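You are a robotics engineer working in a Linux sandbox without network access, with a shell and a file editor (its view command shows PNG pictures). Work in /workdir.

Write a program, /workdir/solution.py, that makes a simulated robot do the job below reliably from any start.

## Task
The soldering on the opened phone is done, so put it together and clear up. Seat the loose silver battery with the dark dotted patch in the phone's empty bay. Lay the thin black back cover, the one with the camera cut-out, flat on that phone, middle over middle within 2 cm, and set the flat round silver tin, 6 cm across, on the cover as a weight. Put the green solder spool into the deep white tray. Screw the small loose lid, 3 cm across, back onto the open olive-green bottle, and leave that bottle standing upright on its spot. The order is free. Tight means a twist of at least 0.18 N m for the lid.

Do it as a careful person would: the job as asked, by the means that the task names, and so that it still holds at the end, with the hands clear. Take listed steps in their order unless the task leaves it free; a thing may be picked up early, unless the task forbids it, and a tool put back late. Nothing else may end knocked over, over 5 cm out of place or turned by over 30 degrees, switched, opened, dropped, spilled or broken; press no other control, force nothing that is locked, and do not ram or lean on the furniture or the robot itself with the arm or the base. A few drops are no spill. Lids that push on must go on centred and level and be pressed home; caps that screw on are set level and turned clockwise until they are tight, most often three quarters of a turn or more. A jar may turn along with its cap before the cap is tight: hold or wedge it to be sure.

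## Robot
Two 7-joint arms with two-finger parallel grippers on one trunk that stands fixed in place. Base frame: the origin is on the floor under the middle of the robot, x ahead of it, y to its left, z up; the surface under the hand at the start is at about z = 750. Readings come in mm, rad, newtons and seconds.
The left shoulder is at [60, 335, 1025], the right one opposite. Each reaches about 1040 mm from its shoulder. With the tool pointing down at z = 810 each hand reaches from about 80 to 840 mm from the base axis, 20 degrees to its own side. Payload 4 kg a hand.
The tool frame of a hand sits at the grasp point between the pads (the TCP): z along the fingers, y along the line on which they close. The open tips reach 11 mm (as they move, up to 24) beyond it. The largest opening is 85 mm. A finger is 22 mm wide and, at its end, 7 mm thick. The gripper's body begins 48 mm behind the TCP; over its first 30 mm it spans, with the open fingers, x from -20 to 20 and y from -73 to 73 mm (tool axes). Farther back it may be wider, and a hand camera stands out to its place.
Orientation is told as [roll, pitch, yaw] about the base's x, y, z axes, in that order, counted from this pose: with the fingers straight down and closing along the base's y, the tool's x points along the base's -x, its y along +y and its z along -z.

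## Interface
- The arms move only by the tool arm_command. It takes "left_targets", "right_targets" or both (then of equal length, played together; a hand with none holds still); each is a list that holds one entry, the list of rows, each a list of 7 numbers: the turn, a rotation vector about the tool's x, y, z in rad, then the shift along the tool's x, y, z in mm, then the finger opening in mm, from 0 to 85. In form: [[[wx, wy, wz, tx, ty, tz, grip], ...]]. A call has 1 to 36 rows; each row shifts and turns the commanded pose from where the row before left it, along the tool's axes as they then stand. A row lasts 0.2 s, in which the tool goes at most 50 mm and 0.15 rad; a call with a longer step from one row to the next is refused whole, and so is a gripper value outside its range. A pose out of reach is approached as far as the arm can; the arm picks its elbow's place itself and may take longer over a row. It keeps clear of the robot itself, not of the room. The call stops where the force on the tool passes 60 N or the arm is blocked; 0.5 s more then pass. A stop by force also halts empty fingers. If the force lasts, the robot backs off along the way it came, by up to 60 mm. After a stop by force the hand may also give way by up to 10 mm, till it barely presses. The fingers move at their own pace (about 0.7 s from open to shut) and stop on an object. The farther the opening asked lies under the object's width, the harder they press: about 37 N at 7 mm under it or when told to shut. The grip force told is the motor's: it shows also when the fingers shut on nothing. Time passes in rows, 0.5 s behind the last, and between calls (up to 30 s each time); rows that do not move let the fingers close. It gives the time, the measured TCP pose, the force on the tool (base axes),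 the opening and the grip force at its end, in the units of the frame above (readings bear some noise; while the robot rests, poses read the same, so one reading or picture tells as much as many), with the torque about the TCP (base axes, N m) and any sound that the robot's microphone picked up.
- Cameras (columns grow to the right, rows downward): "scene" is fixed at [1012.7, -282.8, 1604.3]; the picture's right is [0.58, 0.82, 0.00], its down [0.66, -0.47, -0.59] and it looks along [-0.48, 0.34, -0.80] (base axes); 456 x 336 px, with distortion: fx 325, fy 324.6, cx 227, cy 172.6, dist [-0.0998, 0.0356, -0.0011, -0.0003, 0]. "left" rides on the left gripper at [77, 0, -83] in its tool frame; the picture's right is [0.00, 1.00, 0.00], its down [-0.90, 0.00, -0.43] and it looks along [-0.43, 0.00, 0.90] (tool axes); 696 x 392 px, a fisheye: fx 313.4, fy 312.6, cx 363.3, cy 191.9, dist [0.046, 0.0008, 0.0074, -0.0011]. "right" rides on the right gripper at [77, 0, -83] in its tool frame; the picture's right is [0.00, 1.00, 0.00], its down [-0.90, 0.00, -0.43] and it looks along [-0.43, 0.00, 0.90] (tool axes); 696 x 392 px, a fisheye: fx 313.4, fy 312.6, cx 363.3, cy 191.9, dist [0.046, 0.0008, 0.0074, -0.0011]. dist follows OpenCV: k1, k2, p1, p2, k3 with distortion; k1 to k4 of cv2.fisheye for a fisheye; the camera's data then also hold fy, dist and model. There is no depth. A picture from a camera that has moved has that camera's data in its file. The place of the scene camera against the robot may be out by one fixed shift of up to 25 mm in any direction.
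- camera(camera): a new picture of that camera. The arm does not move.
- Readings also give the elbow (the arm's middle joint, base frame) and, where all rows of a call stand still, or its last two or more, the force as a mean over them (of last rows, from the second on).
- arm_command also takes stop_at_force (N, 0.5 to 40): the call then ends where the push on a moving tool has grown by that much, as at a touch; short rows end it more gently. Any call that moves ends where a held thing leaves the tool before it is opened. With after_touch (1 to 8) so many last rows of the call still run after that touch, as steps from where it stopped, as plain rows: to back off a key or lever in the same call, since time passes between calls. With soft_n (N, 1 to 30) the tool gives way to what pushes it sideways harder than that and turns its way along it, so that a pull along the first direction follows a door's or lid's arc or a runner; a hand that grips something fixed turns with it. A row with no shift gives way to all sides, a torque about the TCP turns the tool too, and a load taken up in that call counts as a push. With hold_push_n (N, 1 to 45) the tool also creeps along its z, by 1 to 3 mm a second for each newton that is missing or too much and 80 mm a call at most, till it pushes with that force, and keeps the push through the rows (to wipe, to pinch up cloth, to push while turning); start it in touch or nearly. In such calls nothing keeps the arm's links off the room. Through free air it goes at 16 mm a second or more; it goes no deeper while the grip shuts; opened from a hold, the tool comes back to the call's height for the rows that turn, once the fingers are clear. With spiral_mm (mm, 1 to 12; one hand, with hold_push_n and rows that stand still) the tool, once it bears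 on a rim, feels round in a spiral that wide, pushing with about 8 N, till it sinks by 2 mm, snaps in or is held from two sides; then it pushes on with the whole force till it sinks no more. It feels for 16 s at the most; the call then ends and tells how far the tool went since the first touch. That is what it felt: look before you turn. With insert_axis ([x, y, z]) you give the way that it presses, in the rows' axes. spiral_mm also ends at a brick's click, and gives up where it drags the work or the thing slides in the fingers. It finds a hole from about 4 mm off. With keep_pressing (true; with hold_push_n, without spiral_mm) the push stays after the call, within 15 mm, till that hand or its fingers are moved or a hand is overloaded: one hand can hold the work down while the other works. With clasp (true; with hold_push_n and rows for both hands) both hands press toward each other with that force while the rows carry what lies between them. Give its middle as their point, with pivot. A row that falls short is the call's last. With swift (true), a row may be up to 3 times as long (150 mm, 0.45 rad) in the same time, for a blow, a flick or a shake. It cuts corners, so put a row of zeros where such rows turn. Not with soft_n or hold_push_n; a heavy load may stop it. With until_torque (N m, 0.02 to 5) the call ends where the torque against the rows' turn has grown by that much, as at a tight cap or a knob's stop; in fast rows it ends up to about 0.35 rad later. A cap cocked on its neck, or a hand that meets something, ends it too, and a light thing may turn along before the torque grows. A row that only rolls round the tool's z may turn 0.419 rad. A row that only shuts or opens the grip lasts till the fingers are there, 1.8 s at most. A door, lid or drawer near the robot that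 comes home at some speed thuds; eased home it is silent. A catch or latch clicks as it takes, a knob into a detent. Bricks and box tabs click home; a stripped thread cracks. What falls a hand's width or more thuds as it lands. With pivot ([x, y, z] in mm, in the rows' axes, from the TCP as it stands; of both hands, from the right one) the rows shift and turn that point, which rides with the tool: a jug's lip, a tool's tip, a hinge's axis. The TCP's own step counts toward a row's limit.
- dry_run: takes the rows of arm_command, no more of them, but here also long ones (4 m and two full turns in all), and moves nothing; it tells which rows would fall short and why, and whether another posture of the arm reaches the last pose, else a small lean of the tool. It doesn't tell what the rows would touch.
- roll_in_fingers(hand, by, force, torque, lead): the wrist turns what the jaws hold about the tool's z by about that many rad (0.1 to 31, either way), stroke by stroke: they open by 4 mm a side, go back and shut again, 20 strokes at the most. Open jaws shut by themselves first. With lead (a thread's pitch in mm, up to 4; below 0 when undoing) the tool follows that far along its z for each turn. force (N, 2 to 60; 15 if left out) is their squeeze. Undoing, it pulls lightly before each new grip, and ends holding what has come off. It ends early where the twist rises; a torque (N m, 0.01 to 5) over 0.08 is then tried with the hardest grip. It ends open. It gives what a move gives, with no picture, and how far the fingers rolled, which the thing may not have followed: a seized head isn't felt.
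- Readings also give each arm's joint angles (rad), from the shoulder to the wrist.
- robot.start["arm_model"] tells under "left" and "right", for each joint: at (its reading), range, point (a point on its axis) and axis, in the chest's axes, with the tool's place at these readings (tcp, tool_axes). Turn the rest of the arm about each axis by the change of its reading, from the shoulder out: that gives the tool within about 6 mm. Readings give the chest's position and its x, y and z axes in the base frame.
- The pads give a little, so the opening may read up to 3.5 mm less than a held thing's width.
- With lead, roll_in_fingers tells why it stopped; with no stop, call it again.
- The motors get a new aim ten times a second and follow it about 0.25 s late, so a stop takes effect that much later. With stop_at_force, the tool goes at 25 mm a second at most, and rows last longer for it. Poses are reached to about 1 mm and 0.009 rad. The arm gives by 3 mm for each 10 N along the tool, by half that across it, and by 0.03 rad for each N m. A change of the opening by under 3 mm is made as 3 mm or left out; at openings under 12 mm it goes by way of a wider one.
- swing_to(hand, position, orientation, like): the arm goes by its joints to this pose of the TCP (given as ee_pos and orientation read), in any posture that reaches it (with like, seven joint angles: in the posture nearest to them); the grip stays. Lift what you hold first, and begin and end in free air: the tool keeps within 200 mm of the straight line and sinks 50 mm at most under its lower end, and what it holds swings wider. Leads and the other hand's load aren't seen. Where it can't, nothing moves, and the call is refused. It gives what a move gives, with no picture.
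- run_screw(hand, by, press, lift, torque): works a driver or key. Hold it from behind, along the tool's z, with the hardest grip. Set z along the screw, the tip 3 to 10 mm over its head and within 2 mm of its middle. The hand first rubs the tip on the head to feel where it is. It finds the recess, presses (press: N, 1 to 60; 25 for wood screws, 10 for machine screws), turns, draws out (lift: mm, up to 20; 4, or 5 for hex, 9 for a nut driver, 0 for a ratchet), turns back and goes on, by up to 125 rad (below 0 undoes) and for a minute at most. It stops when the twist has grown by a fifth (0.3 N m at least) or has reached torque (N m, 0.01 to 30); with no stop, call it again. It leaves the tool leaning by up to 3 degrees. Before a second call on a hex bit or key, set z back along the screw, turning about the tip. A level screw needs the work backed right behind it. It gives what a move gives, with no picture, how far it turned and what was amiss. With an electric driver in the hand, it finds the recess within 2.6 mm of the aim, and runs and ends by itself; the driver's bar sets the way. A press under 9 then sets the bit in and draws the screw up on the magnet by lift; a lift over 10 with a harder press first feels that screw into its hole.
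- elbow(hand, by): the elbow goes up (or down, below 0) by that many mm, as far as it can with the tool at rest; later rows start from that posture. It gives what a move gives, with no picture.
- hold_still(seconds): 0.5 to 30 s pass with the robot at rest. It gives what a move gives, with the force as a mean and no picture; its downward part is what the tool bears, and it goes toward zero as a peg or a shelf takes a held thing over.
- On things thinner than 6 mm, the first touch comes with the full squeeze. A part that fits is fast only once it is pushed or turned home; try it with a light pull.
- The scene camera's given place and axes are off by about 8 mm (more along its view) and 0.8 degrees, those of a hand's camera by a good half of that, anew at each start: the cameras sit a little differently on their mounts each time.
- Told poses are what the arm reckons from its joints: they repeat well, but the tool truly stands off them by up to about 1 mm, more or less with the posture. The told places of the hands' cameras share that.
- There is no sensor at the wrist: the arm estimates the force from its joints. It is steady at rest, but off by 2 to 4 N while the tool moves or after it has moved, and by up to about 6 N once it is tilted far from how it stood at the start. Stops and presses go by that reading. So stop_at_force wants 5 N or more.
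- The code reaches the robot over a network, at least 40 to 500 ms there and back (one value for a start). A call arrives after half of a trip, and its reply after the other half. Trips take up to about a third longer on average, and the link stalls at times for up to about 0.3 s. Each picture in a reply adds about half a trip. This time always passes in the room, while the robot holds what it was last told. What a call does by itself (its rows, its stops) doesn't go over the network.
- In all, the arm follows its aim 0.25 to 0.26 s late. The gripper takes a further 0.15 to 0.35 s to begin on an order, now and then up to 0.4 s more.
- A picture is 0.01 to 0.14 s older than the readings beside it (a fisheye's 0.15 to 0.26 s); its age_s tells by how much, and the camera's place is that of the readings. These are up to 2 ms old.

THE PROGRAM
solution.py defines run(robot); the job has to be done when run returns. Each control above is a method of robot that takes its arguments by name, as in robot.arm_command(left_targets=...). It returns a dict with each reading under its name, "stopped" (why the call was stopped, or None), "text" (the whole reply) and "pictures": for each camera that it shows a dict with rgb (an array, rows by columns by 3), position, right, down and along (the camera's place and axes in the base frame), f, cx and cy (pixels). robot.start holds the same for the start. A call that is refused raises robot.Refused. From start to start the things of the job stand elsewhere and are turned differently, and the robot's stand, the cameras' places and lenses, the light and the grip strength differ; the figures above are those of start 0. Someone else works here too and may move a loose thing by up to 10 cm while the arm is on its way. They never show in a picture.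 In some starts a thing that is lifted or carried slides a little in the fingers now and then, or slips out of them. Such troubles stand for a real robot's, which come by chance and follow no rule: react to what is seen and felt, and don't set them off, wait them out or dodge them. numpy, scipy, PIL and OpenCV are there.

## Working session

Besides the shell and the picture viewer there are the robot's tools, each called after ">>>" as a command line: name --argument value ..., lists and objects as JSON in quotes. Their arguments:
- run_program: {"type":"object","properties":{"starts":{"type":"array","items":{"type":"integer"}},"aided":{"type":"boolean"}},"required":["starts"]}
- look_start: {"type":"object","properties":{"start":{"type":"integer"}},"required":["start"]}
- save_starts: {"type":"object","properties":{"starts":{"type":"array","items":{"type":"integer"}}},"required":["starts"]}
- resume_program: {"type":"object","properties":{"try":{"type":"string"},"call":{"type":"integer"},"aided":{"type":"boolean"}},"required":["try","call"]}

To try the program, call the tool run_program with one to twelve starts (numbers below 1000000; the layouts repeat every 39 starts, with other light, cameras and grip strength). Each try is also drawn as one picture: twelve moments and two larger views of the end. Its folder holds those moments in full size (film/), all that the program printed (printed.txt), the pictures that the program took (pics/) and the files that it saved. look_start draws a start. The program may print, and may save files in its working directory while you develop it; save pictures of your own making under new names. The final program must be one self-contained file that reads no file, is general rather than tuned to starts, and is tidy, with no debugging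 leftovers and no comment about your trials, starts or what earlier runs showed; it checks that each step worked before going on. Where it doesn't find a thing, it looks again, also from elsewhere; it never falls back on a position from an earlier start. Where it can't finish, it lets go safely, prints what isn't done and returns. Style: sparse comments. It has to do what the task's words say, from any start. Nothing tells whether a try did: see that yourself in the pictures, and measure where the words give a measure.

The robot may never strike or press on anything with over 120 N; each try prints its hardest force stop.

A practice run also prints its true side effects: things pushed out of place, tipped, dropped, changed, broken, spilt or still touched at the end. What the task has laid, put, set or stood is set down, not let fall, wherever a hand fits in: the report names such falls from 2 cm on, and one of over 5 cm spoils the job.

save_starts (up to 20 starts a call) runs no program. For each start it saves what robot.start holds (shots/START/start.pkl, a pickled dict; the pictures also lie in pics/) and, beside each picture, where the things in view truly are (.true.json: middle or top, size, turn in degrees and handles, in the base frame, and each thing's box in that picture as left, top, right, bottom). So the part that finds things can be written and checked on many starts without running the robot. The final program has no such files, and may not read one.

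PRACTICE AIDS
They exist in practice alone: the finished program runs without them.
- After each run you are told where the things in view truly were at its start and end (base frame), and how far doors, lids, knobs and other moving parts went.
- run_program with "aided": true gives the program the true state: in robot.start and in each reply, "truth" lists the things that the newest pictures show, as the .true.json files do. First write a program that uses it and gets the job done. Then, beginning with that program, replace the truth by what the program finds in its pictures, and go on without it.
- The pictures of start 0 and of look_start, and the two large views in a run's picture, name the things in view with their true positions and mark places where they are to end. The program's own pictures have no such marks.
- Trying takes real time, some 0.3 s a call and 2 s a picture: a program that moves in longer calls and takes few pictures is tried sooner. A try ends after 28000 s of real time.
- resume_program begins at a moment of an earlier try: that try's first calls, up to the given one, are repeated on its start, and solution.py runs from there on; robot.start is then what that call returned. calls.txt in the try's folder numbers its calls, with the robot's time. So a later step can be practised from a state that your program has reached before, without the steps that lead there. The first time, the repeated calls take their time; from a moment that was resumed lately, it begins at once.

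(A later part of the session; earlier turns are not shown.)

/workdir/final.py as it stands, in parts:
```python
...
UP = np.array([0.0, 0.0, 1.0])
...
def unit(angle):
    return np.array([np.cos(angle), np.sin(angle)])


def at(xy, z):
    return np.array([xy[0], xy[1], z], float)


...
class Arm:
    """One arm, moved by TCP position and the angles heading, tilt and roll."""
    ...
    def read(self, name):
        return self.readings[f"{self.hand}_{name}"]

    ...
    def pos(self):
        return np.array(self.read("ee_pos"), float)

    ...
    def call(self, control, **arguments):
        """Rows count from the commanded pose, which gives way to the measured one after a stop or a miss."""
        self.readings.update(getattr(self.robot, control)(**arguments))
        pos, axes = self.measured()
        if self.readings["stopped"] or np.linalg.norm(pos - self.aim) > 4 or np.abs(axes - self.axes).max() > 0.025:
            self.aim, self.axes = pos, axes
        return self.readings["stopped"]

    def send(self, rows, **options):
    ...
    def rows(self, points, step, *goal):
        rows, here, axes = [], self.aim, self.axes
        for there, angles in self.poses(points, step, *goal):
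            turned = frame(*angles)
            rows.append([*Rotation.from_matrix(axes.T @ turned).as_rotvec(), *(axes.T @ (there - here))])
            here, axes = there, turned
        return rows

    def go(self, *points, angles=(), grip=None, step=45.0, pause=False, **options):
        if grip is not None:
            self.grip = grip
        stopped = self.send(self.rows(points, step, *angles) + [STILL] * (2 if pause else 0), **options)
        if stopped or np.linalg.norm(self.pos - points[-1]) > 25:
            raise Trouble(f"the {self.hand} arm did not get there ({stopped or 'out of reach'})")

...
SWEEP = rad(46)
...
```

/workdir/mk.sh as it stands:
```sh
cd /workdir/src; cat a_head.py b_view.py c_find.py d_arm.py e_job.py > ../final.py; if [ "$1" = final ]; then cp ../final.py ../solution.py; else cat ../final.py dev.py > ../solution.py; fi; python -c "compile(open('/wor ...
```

>>> resume_program --try "062_start181" --call 117 --aided false

```text
start 181: the program ran to its end; ended at 498 s after 151 calls; force stops 0; side effects: none; picture: runs/066_start181/film.png
truly, at the start (base frame, mm): phone battery middle [650.0, 230.0, 754.0], turned -90.0 degrees; phone battery bay top [474.0, -55.0, 755.0], turned -90.0 degrees; back cover middle [600.0, 53.0, 765.0], turned -85.0 degrees; opened phone middle [474.0, -37.0, 756.0], turned -90.0 degrees; alcohol pad tin middle [960.0, 291.0, 757.0], turned -167.0 degrees; solder spool middle [537.0, 208.0, 765.0], turned 150.0 degrees; white tray top [807.0, -164.0, 753.0], turned 80.0 degrees; flux bottle middle [762.0, 195.0, 791.0], turned 51.0 degrees; lamp head middle [521.0, -280.0, 1115.0], turned to -0.0 degrees (shut 0.0, open 50.0); mouse wheel middle [504.0, 326.0,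 777.0], turned to -0.0 degrees (shut 0.0, open 360.0); primary mouse button middle [506.0, 343.0, 771.0], turned to -0.0 degrees (shut 0.0, open 2.0); secondary mouse button middle [505.0, 309.0, 771.0], turned to -0.0 degrees (shut 0.0, open 2.0); computer mouse middle [476.0, 326.0, 771.0], turned -91.0 degrees; job sheet middle [564.0, 340.0, 752.0], its own corners [[505.0, 405.0, 750.0], [485.0, 302.0, 752.0], [622.0, 274.0, 752.0], [643.0, 377.0, 752.0]], 100% lying open; mobile phone middle [520.0, 510.0, 754.0], turned -82.0 degrees; precision screwdriver middle [509.0, -183.0, 762.0], turned 15.0 degrees
truly, at the end (base frame, mm): phone battery bay top [474.0, -56.0, 755.0], turned -90.0 degrees; back cover middle [471.0, -36.0, 762.0], turned -89.0 degrees; opened phone middle [474.0, -37.0, 756.0], turned -90.0 degrees; alcohol pad tin middle [478.0, -39.0, 770.0], turned 149.0 degrees; solder spool middle [806.0, -165.0, 767.0], turned 152.0 degrees; white tray top [807.0, -164.0, 753.0], turned 80.0 degrees; flux bottle middle [751.0, 259.0, 791.0], turned -112.0 degrees; lid middle [751.0, 259.0, 831.0], turned -131.0 degrees; mouse pad middle [556.0, 265.0, 751.0], turned -90.0 degrees; job sheet middle [564.0, 340.0, 752.0], its own corners [[505.0, 405.0, 750.0], [485.0, 302.0, 752.0], [622.0, 274.0, 752.0], [643.0, 377.0, 752.0]], 100% lying open; cleaning sponge middle [850.0, 200.0, 761.0]; toothbrush middle [855.0, 340.0, 758.0], turned -86.0 degrees; secondary mouse button middle [505.0, 309.0, 771.0], turned to -0.0 degrees (shut 0.0, open 2.0); board holder middle [665.0, 74.0, 764.0], turned -90.0 degrees; heating plate switch middle [695.0, 470.0, 773.0], slid to -0.0 (shut 0.0, open 8.0); desolder wick reel middle [693.0, 50.0, 766.0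], turned -80.0 degrees
truly, parts that move: lamp head turns from 0 (shut) to 50 (open) degrees: -0 at the start, -0 to -0 on the way, -0 at the end; mouse wheel turns from 0 (shut) to 360 (open) degrees: -0 at the start, -0 to -0 on the way, -0 at the end; primary mouse button turns from 0 (shut) to 2 (open) degrees: -0 at the start, -0 to -0 on the way, -0 at the end; secondary mouse button turns from 0 (shut) to 2 (open) degrees: -0 at the start, -0 to -0 on the way, -0 at the end; heating plate switch slides from 0 (shut) to 8 (open) mm: -0 at the start, -0 to -0 on the way, -0 at the end; tweezers leg turns from 0 (shut) to 4 (open) degrees: -0 at the start, -0 to -0 on the way, -0 at the end; holder jaw slides from 0 (shut) to 35 (open) mm: -0 at the start, -0 to -0 on the way, -0 at the end; heat dial turns from 0 (shut) to 180 (open) degrees: 0 at the start, 0 to 0 on the way, 0 at the end
{'tray': array([ 806., -164.]), 'spool': array([ 806., -166.]), 'cover': array([472., -35.]), 'tin': array([476., -38.]), 'lid': array([459.,  99.])}
close_bottle: the bottle has fallen over
[] []
```

View /workdir/runs/062_start173/film.png

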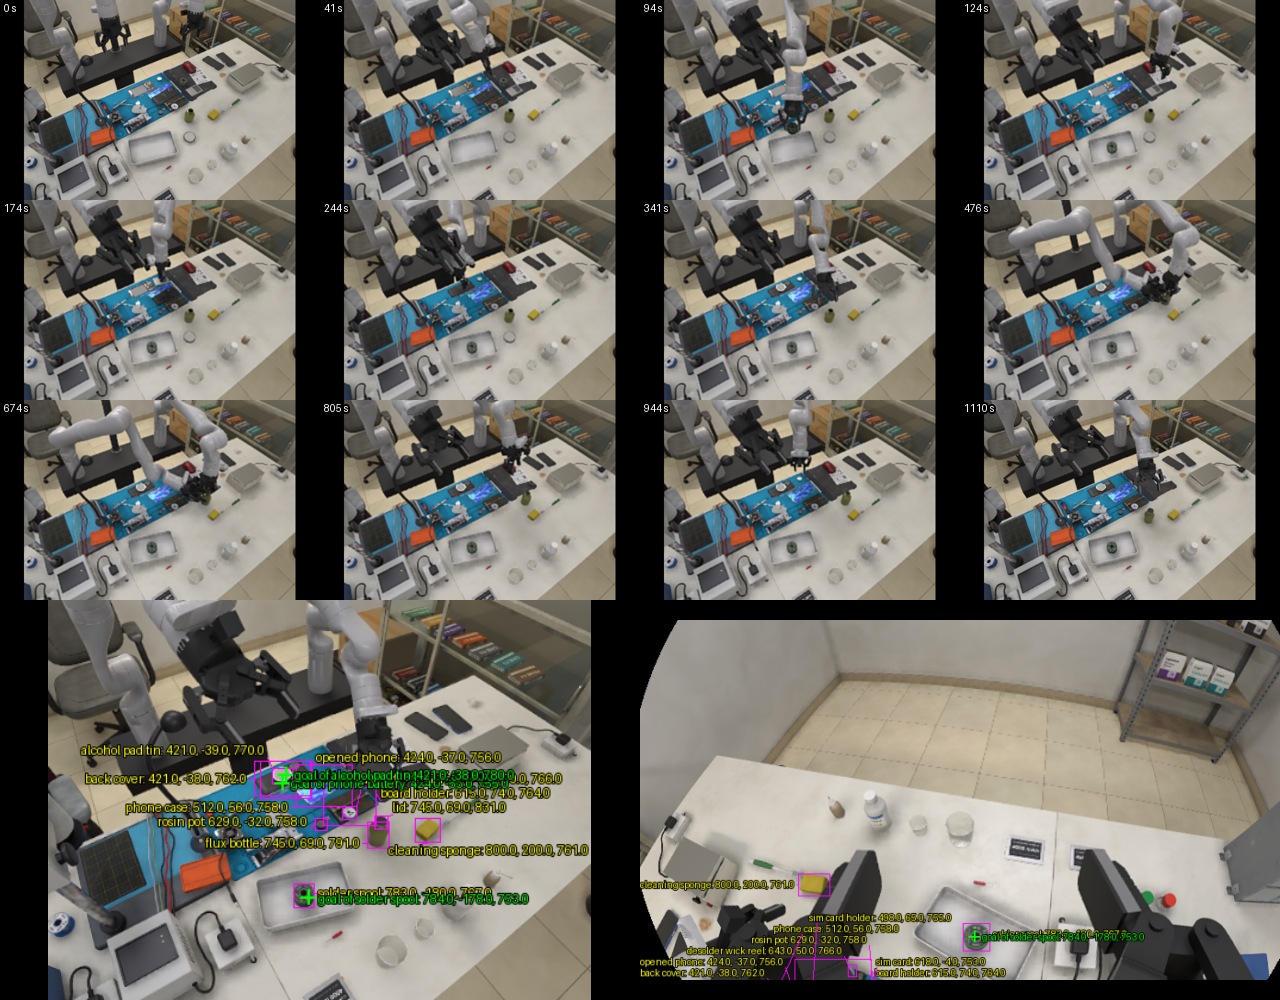

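```bash
cd /workdir && sh mk.sh final; grep -n "roll_in\|swing" runs/062_start173/calls.txt | cut -d: -f2 | tr '\n' ';'; echo; sed -n 255,300p runs/062_start173/calls.txt | tr '\n' ';'
```

```text
1463 ../final.py
2 8.9 s swing_to;3 11.2 s swing_to;227 428.4 s swing_to;242 459.3 s roll_in_fingers;244 475.7 s roll_in_fingers;250 488.6 s swing_to;306 584.2 s swing_to;347 737.7 s swing_to;366 780.3 s swing_to;372 797.0 s swing_to;391 838.8 s swing_to;396 854.4 s swing_to;401 867.5 s swing_to;459 967.7 s swing_to;477 1018.2 s roll_in_fingers;479 1029.8 s roll_in_fingers;481 1048.8 s roll_in_fingers;483 1065.0 s roll_in_fingers;489 1077.8 s swing_to;
255 499.1 s arm_command;256 500.5 s arm_command;257 500.9 s camera;258 503.4 s arm_command;259 504.8 s arm_command;260 505.1 s camera;261 506.6 s arm_command;262 508.5 s arm_command;263 509.9 s arm_command;264 510.2 s camera;265 511.6 s arm_command;266 513.8 s arm_command;267 515.4 s arm_command;268 515.7 s camera;269 517.3 s arm_command;270 519.4 s arm_command;271 520.8 s arm_command;272 521.2 s camera;273 524.5 s arm_command;274 525.9 s arm_command;275 526.2 s camera;276 529.7 s arm_command;277 531.1 s arm_command;278 531.4 s camera;279 535.1 s arm_command;280 536.5 s arm_command;281 536.8 s camera;282 538.9 s arm_command;283 540.4 s arm_command;284 540.7 s camera;285 542.6 s arm_command;286 544.0 s arm_command;287 544.3 s camera;288 546.2 s arm_command;289 547.7 s arm_command;290 548.0 s camera;291 550.5 s arm_command;292 551.9 s arm_command;293 552.2 s camera;294 555.5 s arm_command;295 556.9 s arm_command;296 557.2 s camera;297 564.2 s arm_command;298 565.8 s arm_command;299 566.1 s camera;300 567.6 s arm_command;
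```

```bash
cd /workdir && cat > src/exp173.py <<'E'


def run(robot):
    rd = dict(robot.start)
    def tell(tag):
        out = {}
        for c in ("left", "right"):
            r = robot.camera(camera=c)
            out.update({t['name']: (t.get('centre'), t.get('tilt'), t.get('yaw')) for t in r.get('truth', []) if t['name'] in ('flux bottle', 'lid') and t['centre'][0] < 900})
        print(tag, arm.pos, np.round(np.degrees([arm.heading, arm.tilt])), arm.read('wrist_force'), arm.read('torque'), arm.gap, out)
    arm = Arm(robot, 'left', rd); arm.grip = 0
    tell('start')
    top = arm.pos.copy(); h = arm.heading
    print(arm.call("roll_in_fingers", hand="left", by=2 * SWEEP, force=20, torque=0.3, lead=3), arm.readings['fingers rolled'])
    tell('rolled')
E
cat final.py src/exp173.py > solution.py; sed -n 226,246p runs/062_start173/calls.txt | tr '\n' ';'
```

```text
226 424.4 s arm_command;227 428.4 s swing_to;228 430.0 s arm_command;229 432.1 s arm_command;230 432.4 s camera;231 434.4 s arm_command;232 434.7 s camera;233 436.6 s arm_command;234 436.9 s camera;235 438.9 s arm_command;236 440.5 s arm_command;237 440.8 s camera;238 445.6 s arm_command;239 446.9 s arm_command;240 449.6 s arm_command;241 451.5 s arm_command;242 459.3 s roll_in_fingers;243 462.7 s arm_command;244 475.7 s roll_in_fingers;245 477.1 s arm_command;246 478.7 s arm_command;
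```

>>> resume_program --try "062_start173" --call 241 --aided true

```text
start 173: the program ran to its end; ended at 461 s after 5 calls; force stops 0; side effects: flux bottle was pushed out of place; flux bottle is still touched; picture: runs/067_start173/film.png
truly, at the start (base frame, mm): phone battery middle [600.0, 230.0, 754.0], turned -90.0 degrees; phone battery bay top [424.0, -55.0, 755.0], turned -90.0 degrees; back cover middle [550.0, 53.0, 765.0], turned -85.0 degrees; opened phone middle [424.0, -37.0, 756.0], turned -90.0 degrees; alcohol pad tin middle [832.0, 8.0, 757.0], turned 75.0 degrees; solder spool middle [514.0, 210.0, 765.0], turned 172.0 degrees; white tray top [784.0, -178.0, 753.0], turned -108.0 degrees; flux bottle middle [744.0, 72.0, 791.0], turned 173.0 degrees; lamp head middle [471.0, -280.0, 1115.0], turned to -0.0 degrees (shut 0.0, open 50.0); mouse wheel middle [454.0, 326.0, 777.0], turned to -0.0 degrees (shut 0.0, open 360.0); secondary mouse button middle [455.0, 309.0, 771.0], turned to -0.0 degrees (shut 0.0, open 2.0); primary mouse button middle [456.0, 343.0, 771.0], turned to -0.0 degrees (shut 0.0, open 2.0); mouse pad middle [506.0, 265.0, 751.0], turned -90.0 degrees; computer mouse middle [426.0, 326.0, 771.0], turned -91.0 degrees; job sheet middle [514.0, 340.0, 752.0], its own corners [[455.0, 405.0, 750.0], [435.0, 302.0, 752.0], [572.0, 274.0, 752.0], [593.0, 377.0, 752.0]], 100% lying open; gooseneck lamp middle [511.0, -331.0, 947.0], turned -90.0 degrees
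truly, at the end (base frame, mm): phone battery bay top [424.0, -55.0, 755.0], turned -90.0 degrees; back cover middle [421.0, -38.0, 762.0], turned -89.0 degrees; opened phone middle [424.0, -37.0, 756.0], turned -90.0 degrees; alcohol pad tin middle [421.0, -39.0, 770.0], turned 31.0 degrees; solder spool middle [783.0, -180.0, 767.0], turned -170.0 degrees; white tray top [784.0, -178.0, 753.0], turned -108.0 degrees; flux bottle middle [704.0, 227.0, 792.0], turned -177.0 degrees; lid middle [607.0, 176.0, 757.0], turned -17.0 degrees; cleaning sponge middle [800.0, 200.0, 761.0]; board holder middle [615.0, 74.0, 764.0], turned -90.0 degrees; toothbrush middle [805.0, 340.0, 758.0], turned -86.0 degrees; desolder wick reel middle [643.0, 50.0, 766.0], turned -80.0 degrees; mouse pad middle [506.0, 265.0, 751.0], turned -90.0 degrees; holder jaw middle [615.0, 33.0, 767.0], slid to -0.0 (shut 0.0, open 35.0); job sheet middle [514.0, 340.0, 752.0], its own corners [[455.0, 405.0, 750.0], [435.0, 302.0, 752.0], [572.0, 275.0, 752.0], [593.0, 377.0, 752.0]], 100% lying open; sim card middle [618.0, -4.0, 753.0], turned -98.0 degrees
truly, parts that move: lamp head turns from 0 (shut) to 50 (open) degrees: -0 at the start, -0 to -0 on the way, -0 at the end; mouse wheel turns from 0 (shut) to 360 (open) degrees: -0 at the start, -0 to -0 on the way, -0 at the end; secondary mouse button turns from 0 (shut) to 2 (open) degrees: -0 at the start, -0 to -0 on the way, -0 at the end; primary mouse button turns from 0 (shut) to 2 (open) degrees: -0 at the start, -0 to -0 on the way, -0 at the end; holder jaw slides from 0 (shut) to 35 (open) mm: -0 at the start, -0 to -0 on the way, -0 at the end; heating plate switch slides from 0 (shut) to 8 (open) mm: -0 at the start,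 -0 to -0 on the way, -0 at the end; heat dial turns from 0 (shut) to 180 (open) degrees: 0 at the start, 0 to 0 on the way, 0 at the end; tweezers leg turns from 0 (shut) to 4 (open) degrees: -0 at the start, -0 to -0 on the way, -0 at the end
start [703.1 224.  856.3] [87.  0.] [-2.5, 0.7, 10.3] [0.03, 0.21, -0.11] 31.3 {'flux bottle': ([704.0, 227.0, 791.0], 0, -177.0), 'lid': ([704.0, 223.0, 838.0], 1, 34.0)}
None 1.606
rolled [698.3 224.2 850.3] [-5. -0.] [-0.6, -0.8, -0.7] [0.14, 0.03, -0.06] 47.2 {'flux bottle': ([704.0, 227.0, 792.0], 0, -177.0), 'lid': ([607.0, 176.0, 757.0], 0, -17.0)}
```

```bash
cd /workdir && for r in 062_start174 062_start176 062_start179; do grep -n -B6 -m1 roll_in runs/$r/calls.txt | tr '\n' ';'; echo; done; for r in runs/064*; do echo $r; grep "start_lid<close_bottle \[\|l close_bottle" $r/trace.txt | grep -v "steady\|carry\|pick" | cut -c1-110 | head -6; done; cat > src/exp173.py <<'E'


def run(robot):
    rd = dict(robot.start)
    def tell(tag):
        out = {}
        for c in ("left", "right"):
            r = robot.camera(camera=c)
            out.update({t['name']: (t.get('centre'), t.get('tilt')) for t in r.get('truth', []) if t['name'] in ('flux bottle', 'lid') and t['centre'][0] < 900})
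        print(tag, arm.pos, arm.read('wrist_force'), arm.gap, out)
    arm = Arm(robot, 'left', rd); arm.grip = 0
    tell('start')
    top = arm.pos.copy(); h = arm.heading
    for d in (4, -4):
        print(arm.send(arm.rows([top + at(d * unit(h), 0)], 1.0), stop_at_force=8)); tell('side %d' % d)
    arm.go(top); tell('back')
    print(arm.send(arm.rows([top + 14 * UP], 2.0), stop_at_force=10)); tell('pull')
E
cat final.py src/exp173.py > solution.py
```

```text
200-200 325.4 s camera;201-201 329.9 s arm_command;202-202 330.9 s arm_command;203-203 333.3 s arm_command;204-204 334.9 s arm_command;205-205 351.7 s arm_command;206:206 359.3 s roll_in_fingers;
260-260 425.2 s camera;261-261 429.7 s arm_command;262-262 430.7 s arm_command;263-263 433.3 s arm_command;264-264 435.0 s arm_command;265-265 451.8 s arm_command;266:266 459.2 s roll_in_fingers;
189-189 323.3 s camera;190-190 327.9 s arm_command;191-191 329.1 s arm_command;192-192 331.2 s arm_command;193-193 332.8 s arm_command;194-194 349.6 s arm_command;195:195 356.9 s roll_in_fingers;
runs/064_start147
208 t338 l go<start_lid<close_bottle [732.8, 264.7, 871.2] F [-0.9, 0.3, 2.2] g 31.2 q    
209 t341 l touch<start_lid<close_bottle [733.2, 265.2, 853.5] F [0.0, -0.5, 1.1] g 31.2 q  stopped in row 13 (
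210 t342 l start_lid<close_bottle [733.3, 265.1, 853.5] F [-1.5, -0.2, 10.5] g 31.2 q    
211 t350 l close_bottle [733.2, 264.5, 845.1] F [-1.0, 0.3, 1.2] g 47.2 q [0.1, 1.1, 0.1, 0.7, -0.1, 1.4, 0.0]
213 t361 l close_bottle [732.9, 263.9, 851.0] F [-0.1, 0.7, 1.5] g 47.6 q [0.1, 1.1, 0.1, 0.7, -0.1, 1.4, 0.0]
215 t380 l close_bottle [731.7, 264.6, 851.2] F [-1.0, 0.1, 0.0] g 47.2 q [0.1, 1.1, 0.1, 0.7, -0.1, 1.4, -0.0
runs/064_start151
265 t426 l go<start_lid<close_bottle [705.7, 229.3, 872.2] F [-1.0, -0.7, 3.3] g 31.6 q    
266 t428 l touch<start_lid<close_bottle [706.8, 228.7, 859.6] F [-2.1, -0.4, 1.7] g 31.6 q  stopped in row 11 
267 t430 l start_lid<close_bottle [707.2, 228.8, 859.4] F [-3.4, -0.7, 9.4] g 31.6 q    
268 t447 l start_lid<close_bottle [705.5, 233.2, 855.5] F [-2.9, -3.3, 8.6] g 31.6 q    
269 t454 l close_bottle [704.6, 235.1, 850.3] F [-0.7, 0.2, 1.7] g 47.2 q [0.2, 1.0, 0.2, 0.9, -0.2, 1.2, 0.1]
271 t465 l close_bottle [705.3, 229.7, 851.0] F [-1.7, -0.5, 0.7] g 47.2 q [0.2, 1.0, 0.1, 0.9, -0.1, 1.3, -0.
runs/064_start160
276 t447 l go<start_lid<close_bottle [711.4, 228.6, 870.1] F [0.1, 1.4, -0.4] g 31.2 q    
277 t450 l touch<start_lid<close_bottle [711.6, 228.9, 857.1] F [-0.1, 0.9, 0.7] g 31.2 q  stopped in row 10 (
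278 t452 l start_lid<close_bottle [712.3, 228.6, 856.8] F [-2.9, 1.5, 10.6] g 31.2 q    
279 t468 l start_lid<close_bottle [710.9, 228.6, 852.5] F [-2.8, -0.9, 6.6] g 31.2 q    
280 t476 l close_bottle [711.1, 231.0, 846.3] F [-1.4, -0.3, -1.4] g 47.1 q [0.2, 1.0, -0.0, 0.9, 0.0, 1.3, -0
282 t487 l close_bottle [710.7, 229.1, 851.1] F [0.5, 1.2, 0.6] g 47.7 q [0.1, 1.0, -0.0, 0.9, 0.0, 1.3, -0.1]
runs/064_start169
193 t311 l go<start_lid<close_bottle [655.1, 214.4, 872.3] F [-2.0, -0.1, 1.0] g 31.7 q    
194 t314 l touch<start_lid<close_bottle [655.1, 214.6, 859.9] F [0.4, -0.4, 1.5] g 31.7 q  stopped in row 9 (l
195 t315 l start_lid<close_bottle [656.0, 214.4, 859.9] F [-1.1, -0.2, 9.2] g 31.7 q    
196 t332 l start_lid<close_bottle [655.2, 210.9, 854.8] F [1.8, 1.2, 10.6] g 31.2 q    
197 t340 l close_bottle [652.6, 209.6, 846.6] F [0.2, 1.3, 1.3] g 47.3 q [0.2, 0.9, 0.0, 1.2, -0.0, 1.1, -0.1]
199 t350 l close_bottle [656.6, 213.1, 851.6] F [-0.7, -1.6, 0.6] g 47.5 q [0.2, 0.9, 0.0, 1.1, -0.0, 1.1, -0.
runs/064_start173
207 t357 l go<start_lid<close_bottle [700.7, 229.3, 875.6] F [0.0, 0.2, -0.9] g 31.6 q    
208 t360 l touch<start_lid<close_bottle [700.5, 229.5, 854.8] F [0.3, 0.0, 1.4] g 31.6 q  stopped in row 14 (l
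209 t362 l start_lid<close_bottle [700.8, 229.5, 854.7] F [-2.0, 0.4, 10.6] g 31.6 q    
210 t370 l close_bottle [701.5, 228.4, 846.6] F [-1.0, -0.5, -0.6] g 47.2 q [0.1, 1.0, -0.1, 0.9, 0.1, 1.2, -0
212 t381 l close_bottle [700.0, 228.5, 855.2] F [-0.8, -0.8, 0.1] g 47.2 q [0.1, 1.0, -0.1, 0.9, 0.1, 1.3, -0.
214 t401 l close_bottle [700.6, 228.4, 854.5] F [0.4, 0.1, -0.3] g 47.2 q [0.2, 1.0, 0.1, 0.9, -0.1, 1.3, -1.0
runs/064_start175
195 t283 l go<start_lid<close_bottle [701.5, 226.8, 871.9] F [-0.2, -1.6, 0.3] g 31.7 q    
196 t285 l touch<start_lid<close_bottle [701.6, 226.5, 859.4] F [-2.1, 0.3, 0.5] g 31.7 q  stopped in row 9 (l
197 t287 l start_lid<close_bottle [702.2, 227.1, 854.7] F [-2.7, 0.6, 7.4] g 31.7 q    
198 t294 l close_bottle [701.4, 227.2, 847.4] F [0.3, 1.0, -0.2] g 47.2 q [0.1, 1.0, -0.1, 0.9, 0.1, 1.2, -0.1
200 t305 l close_bottle [701.9, 227.6, 851.2] F [-0.2, 0.6, 0.2] g 47.2 q [0.1, 1.0, -0.1, 0.9, 0.1, 1.3, -0.1
202 t323 l close_bottle [702.1, 227.2, 851.0] F [0.4, -0.6, 0.2] g 47.2 q [0.1, 1.0, -0.1, 0.9, 0.1, 1.3, -0.2
runs/064_start179
193 t306 l go<start_lid<close_bottle [657.1, 219.8, 872.8] F [-0.7, 0.8, 4.4] g 31.7 q    
194 t308 l touch<start_lid<close_bottle [657.5, 219.7, 860.7] F [-1.6, 2.2, 3.5] g 31.7 q  stopped in row 9 (l
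195 t310 l start_lid<close_bottle [657.4, 219.7, 860.4] F [-2.2, 2.0, 9.7] g 31.7 q    
196 t327 l start_lid<close_bottle [654.4, 218.0, 855.9] F [-0.6, -4.3, 11.4] g 31.4 q    
197 t334 l close_bottle [652.6, 223.6, 848.3] F [-2.0, -0.5, 3.5] g 47.7 q [0.2, 0.9, -0.1, 1.2, 0.1, 1.1, -0.
199 t345 l close_bottle [660.4, 217.4, 852.7] F [-0.4, 0.3, 2.3] g 47.4 q [0.2, 0.9, -0.1, 1.1, 0.0, 1.2, -0.2
runs/064_start181
252 t372 l go<start_lid<close_bottle [652.7, 237.9, 874.8] F [0.0, 0.2, 1.4] g 31.1 q    
253 t375 l touch<start_lid<close_bottle [652.6, 238.0, 857.2] F [1.1, 1.1, 1.3] g 31.1 q  stopped in row 13 (l
254 t376 l start_lid<close_bottle [652.9, 237.9, 857.1] F [-1.1, 1.6, 9.9] g 31.1 q    
255 t384 l close_bottle [652.0, 238.3, 849.9] F [0.6, 0.1, -1.2] g 47.2 q [0.1, 0.9, -0.2, 1.2, 0.1, 1.1, -0.2
257 t395 l close_bottle [652.1, 238.4, 853.2] F [-1.8, 0.1, 0.4] g 47.5 q [0.1, 0.9, -0.1, 1.2, 0.1, 1.1, -0.2
259 t413 l close_bottle [653.5, 238.1, 852.4] F [-0.1, 1.8, -0.8] g 47.2 q [0.1, 0.9, -0.1, 1.2, 0.1, 1.1, -0.
```

>>> resume_program --try "062_start173" --call 241 --aided true

```text
start 173: the program ran to its end; ended at 464 s after 14 calls; force stops 0; side effects: flux bottle was pushed out of place; flux bottle is still touched; flux bottle/cap is still touched; picture: runs/068_start173/film.png
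truly, at the start (base frame, mm): phone battery middle [600.0, 230.0, 754.0], turned -90.0 degrees; phone battery bay top [424.0, -55.0, 755.0], turned -90.0 degrees; back cover middle [550.0, 53.0, 765.0], turned -85.0 degrees; opened phone middle [424.0, -37.0, 756.0], turned -90.0 degrees; alcohol pad tin middle [832.0, 8.0, 757.0], turned 75.0 degrees; solder spool middle [514.0, 210.0, 765.0], turned 172.0 degrees; white tray top [784.0, -178.0, 753.0], turned -108.0 degrees; flux bottle middle [744.0, 72.0, 791.0], turned 173.0 degrees; lamp head middle [471.0, -280.0, 1115.0], turned to -0.0 degrees (shut 0.0, open 50.0); mouse wheel middle [454.0, 326.0, 777.0], turned to -0.0 degrees (shut 0.0, open 360.0); secondary mouse button middle [455.0, 309.0, 771.0], turned to -0.0 degrees (shut 0.0, open 2.0); primary mouse button middle [456.0, 343.0, 771.0], turned to -0.0 degrees (shut 0.0, open 2.0); mouse pad middle [506.0, 265.0, 751.0], turned -90.0 degrees; computer mouse middle [426.0, 326.0, 771.0], turned -91.0 degrees; job sheet middle [514.0, 340.0, 752.0], its own corners [[455.0, 405.0, 750.0], [435.0, 302.0, 752.0], [572.0, 274.0, 752.0], [593.0, 377.0, 752.0]], 100% lying open; gooseneck lamp middle [511.0, -331.0, 947.0], turned -90.0 degrees
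truly, at the end (base frame, mm): phone battery bay top [424.0, -55.0, 755.0], turned -90.0 degrees; back cover middle [421.0, -38.0, 762.0], turned -89.0 degrees; opened phone middle [424.0, -37.0, 756.0], turned -90.0 degrees; alcohol pad tin middle [421.0, -39.0, 770.0], turned 31.0 degrees; solder spool middle [783.0, -180.0, 767.0], turned -170.0 degrees; white tray top [784.0, -178.0, 753.0], turned -108.0 degrees; flux bottle middle [704.0, 227.0, 792.0], turned -177.0 degrees; lid middle [703.0, 223.0, 846.0], turned 35.0 degrees; cleaning sponge middle [800.0, 200.0, 761.0]; board holder middle [615.0, 74.0, 764.0], turned -90.0 degrees; toothbrush middle [805.0, 340.0, 758.0], turned -86.0 degrees; desolder wick reel middle [643.0, 50.0, 766.0], turned -80.0 degrees; mouse pad middle [506.0, 265.0, 751.0], turned -90.0 degrees; job sheet middle [514.0, 340.0, 752.0], its own corners [[455.0, 405.0, 750.0], [435.0, 302.0, 752.0], [572.0, 275.0, 752.0], [593.0, 377.0, 752.0]], 100% lying open; phone case middle [512.0, 56.0, 758.0], turned -85.0 degrees; heating plate switch middle [645.0, 470.0, 773.0], slid to -0.0 (shut 0.0, open 8.0)
truly, parts that move: lamp head turns from 0 (shut) to 50 (open) degrees: -0 at the start, -0 to -0 on the way, -0 at the end; mouse wheel turns from 0 (shut) to 360 (open) degrees: -0 at the start, -0 to -0 on the way, -0 at the end; secondary mouse button turns from 0 (shut) to 2 (open) degrees: -0 at the start, -0 to -0 on the way, -0 at the end; primary mouse button turns from 0 (shut) to 2 (open) degrees: -0 at the start, -0 to -0 on the way, -0 at the end; heating plate switch slides from 0 (shut) to 8 (open) mm: -0 at the start, -0 to -0 on the way, -0 at the end
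start [703.1 224.  856.3] [-2.5, 0.7, 10.3] 31.3 {'flux bottle': ([704.0, 227.0, 791.0], 0), 'lid': ([704.0, 223.0, 838.0], 1)}
None
side 4 [703.8 225.1 856.3] [0.0, -2.9, 8.9] 31.3 {'flux bottle': ([704.0, 227.0, 791.0], 0), 'lid': ([704.0, 224.0, 838.0], 1)}
None
side -4 [704.4 223.3 856. ] [-0.4, 2.4, 8.4] 31.3 {'flux bottle': ([704.0, 226.0, 791.0], 0), 'lid': ([705.0, 222.0, 838.0], 1)}
back [704.4 223.  856. ] [1.1, -1.5, 7.5] 31.3 {'flux bottle': ([704.0, 226.0, 791.0], 0), 'lid': ([705.0, 222.0, 838.0], 1)}
None
pull [702.9 224.  863.8] [-0.2, -1.7, -1.1] 31.3 {'flux bottle': ([704.0, 227.0, 792.0], 0), 'lid': ([703.0, 223.0, 846.0], 1)}
```

```bash
cd /workdir && cat mk.sh && ls && wc -l src/*.py && cat src/exp173.py
```

```text
cd /workdir/src; cat a_head.py b_view.py c_find.py d_arm.py e_job.py > ../final.py; if [ "$1" = final ]; then cp ../final.py ../solution.py; else cat ../final.py dev.py > ../solution.py; fi; python -c "compile(open('/workdir/solution.py').read(),'s','exec')"; wc -l ../final.py
bg.py
bt.py
cal1.py
ds.py
e1.py
e10.py
e181.pkl
e2.py
e3.py
e4.py
e5.py
e6.py
e7.py
e8.py
e9.py
fin.py
final.py
final_062.py
final_clean.py
gl.py
j.py
lib.py
m1.py
mk.sh
occ.py
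odd.py
ol.py
pics
pv.py
q0.npy
rt.py
runs
shots
sl.py
slide.py
solution.py
src
src_021
src_026
src_028
src_031
src_036
src_041
src_049
src_052
src_060
src_062
start0
sv.py
t1.py
t10.py
t11.py
t12.py
t13.py
t14.py
t15.py
t16.py
t17.py
t18.py
t19.py
t2.py
t3.py
t4.py
t5.py
t9.py
tab.py
tab.txt
tb.py
top.py
tr.sh
v
xcore.py
   66 src/a_head.py
  128 src/b_view.py
  304 src/c_find.py
    2 src/cal161.py
  121 src/d_arm.py
   53 src/dev.py
  844 src/e_job.py
   20 src/exp.py
   17 src/exp173.py
   15 src/exp181.py
   24 src/exp2.py
   17 src/stage.py
   28 src/x_collect.py
   15 src/x_lid.py
 1654 total


def run(robot):
    rd = dict(robot.start)
    def tell(tag):
        out = {}
        for c in ("left", "right"):
            r = robot.camera(camera=c)
            out.update({t['name']: (t.get('centre'), t.get('tilt')) for t in r.get('truth', []) if t['name'] in ('flux bottle', 'lid') and t['centre'][0] < 900})
        print(tag, arm.pos, arm.read('wrist_force'), arm.gap, out)
    arm = Arm(robot, 'left', rd); arm.grip = 0
    tell('start')
    top = arm.pos.copy(); h = arm.heading
    for d in (4, -4):
        print(arm.send(arm.rows([top + at(d * unit(h), 0)], 1.0), stop_at_force=8)); tell('side %d' % d)
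    arm.go(top); tell('back')
    print(arm.send(arm.rows([top + 14 * UP], 2.0), stop_at_force=10)); tell('pull')
```

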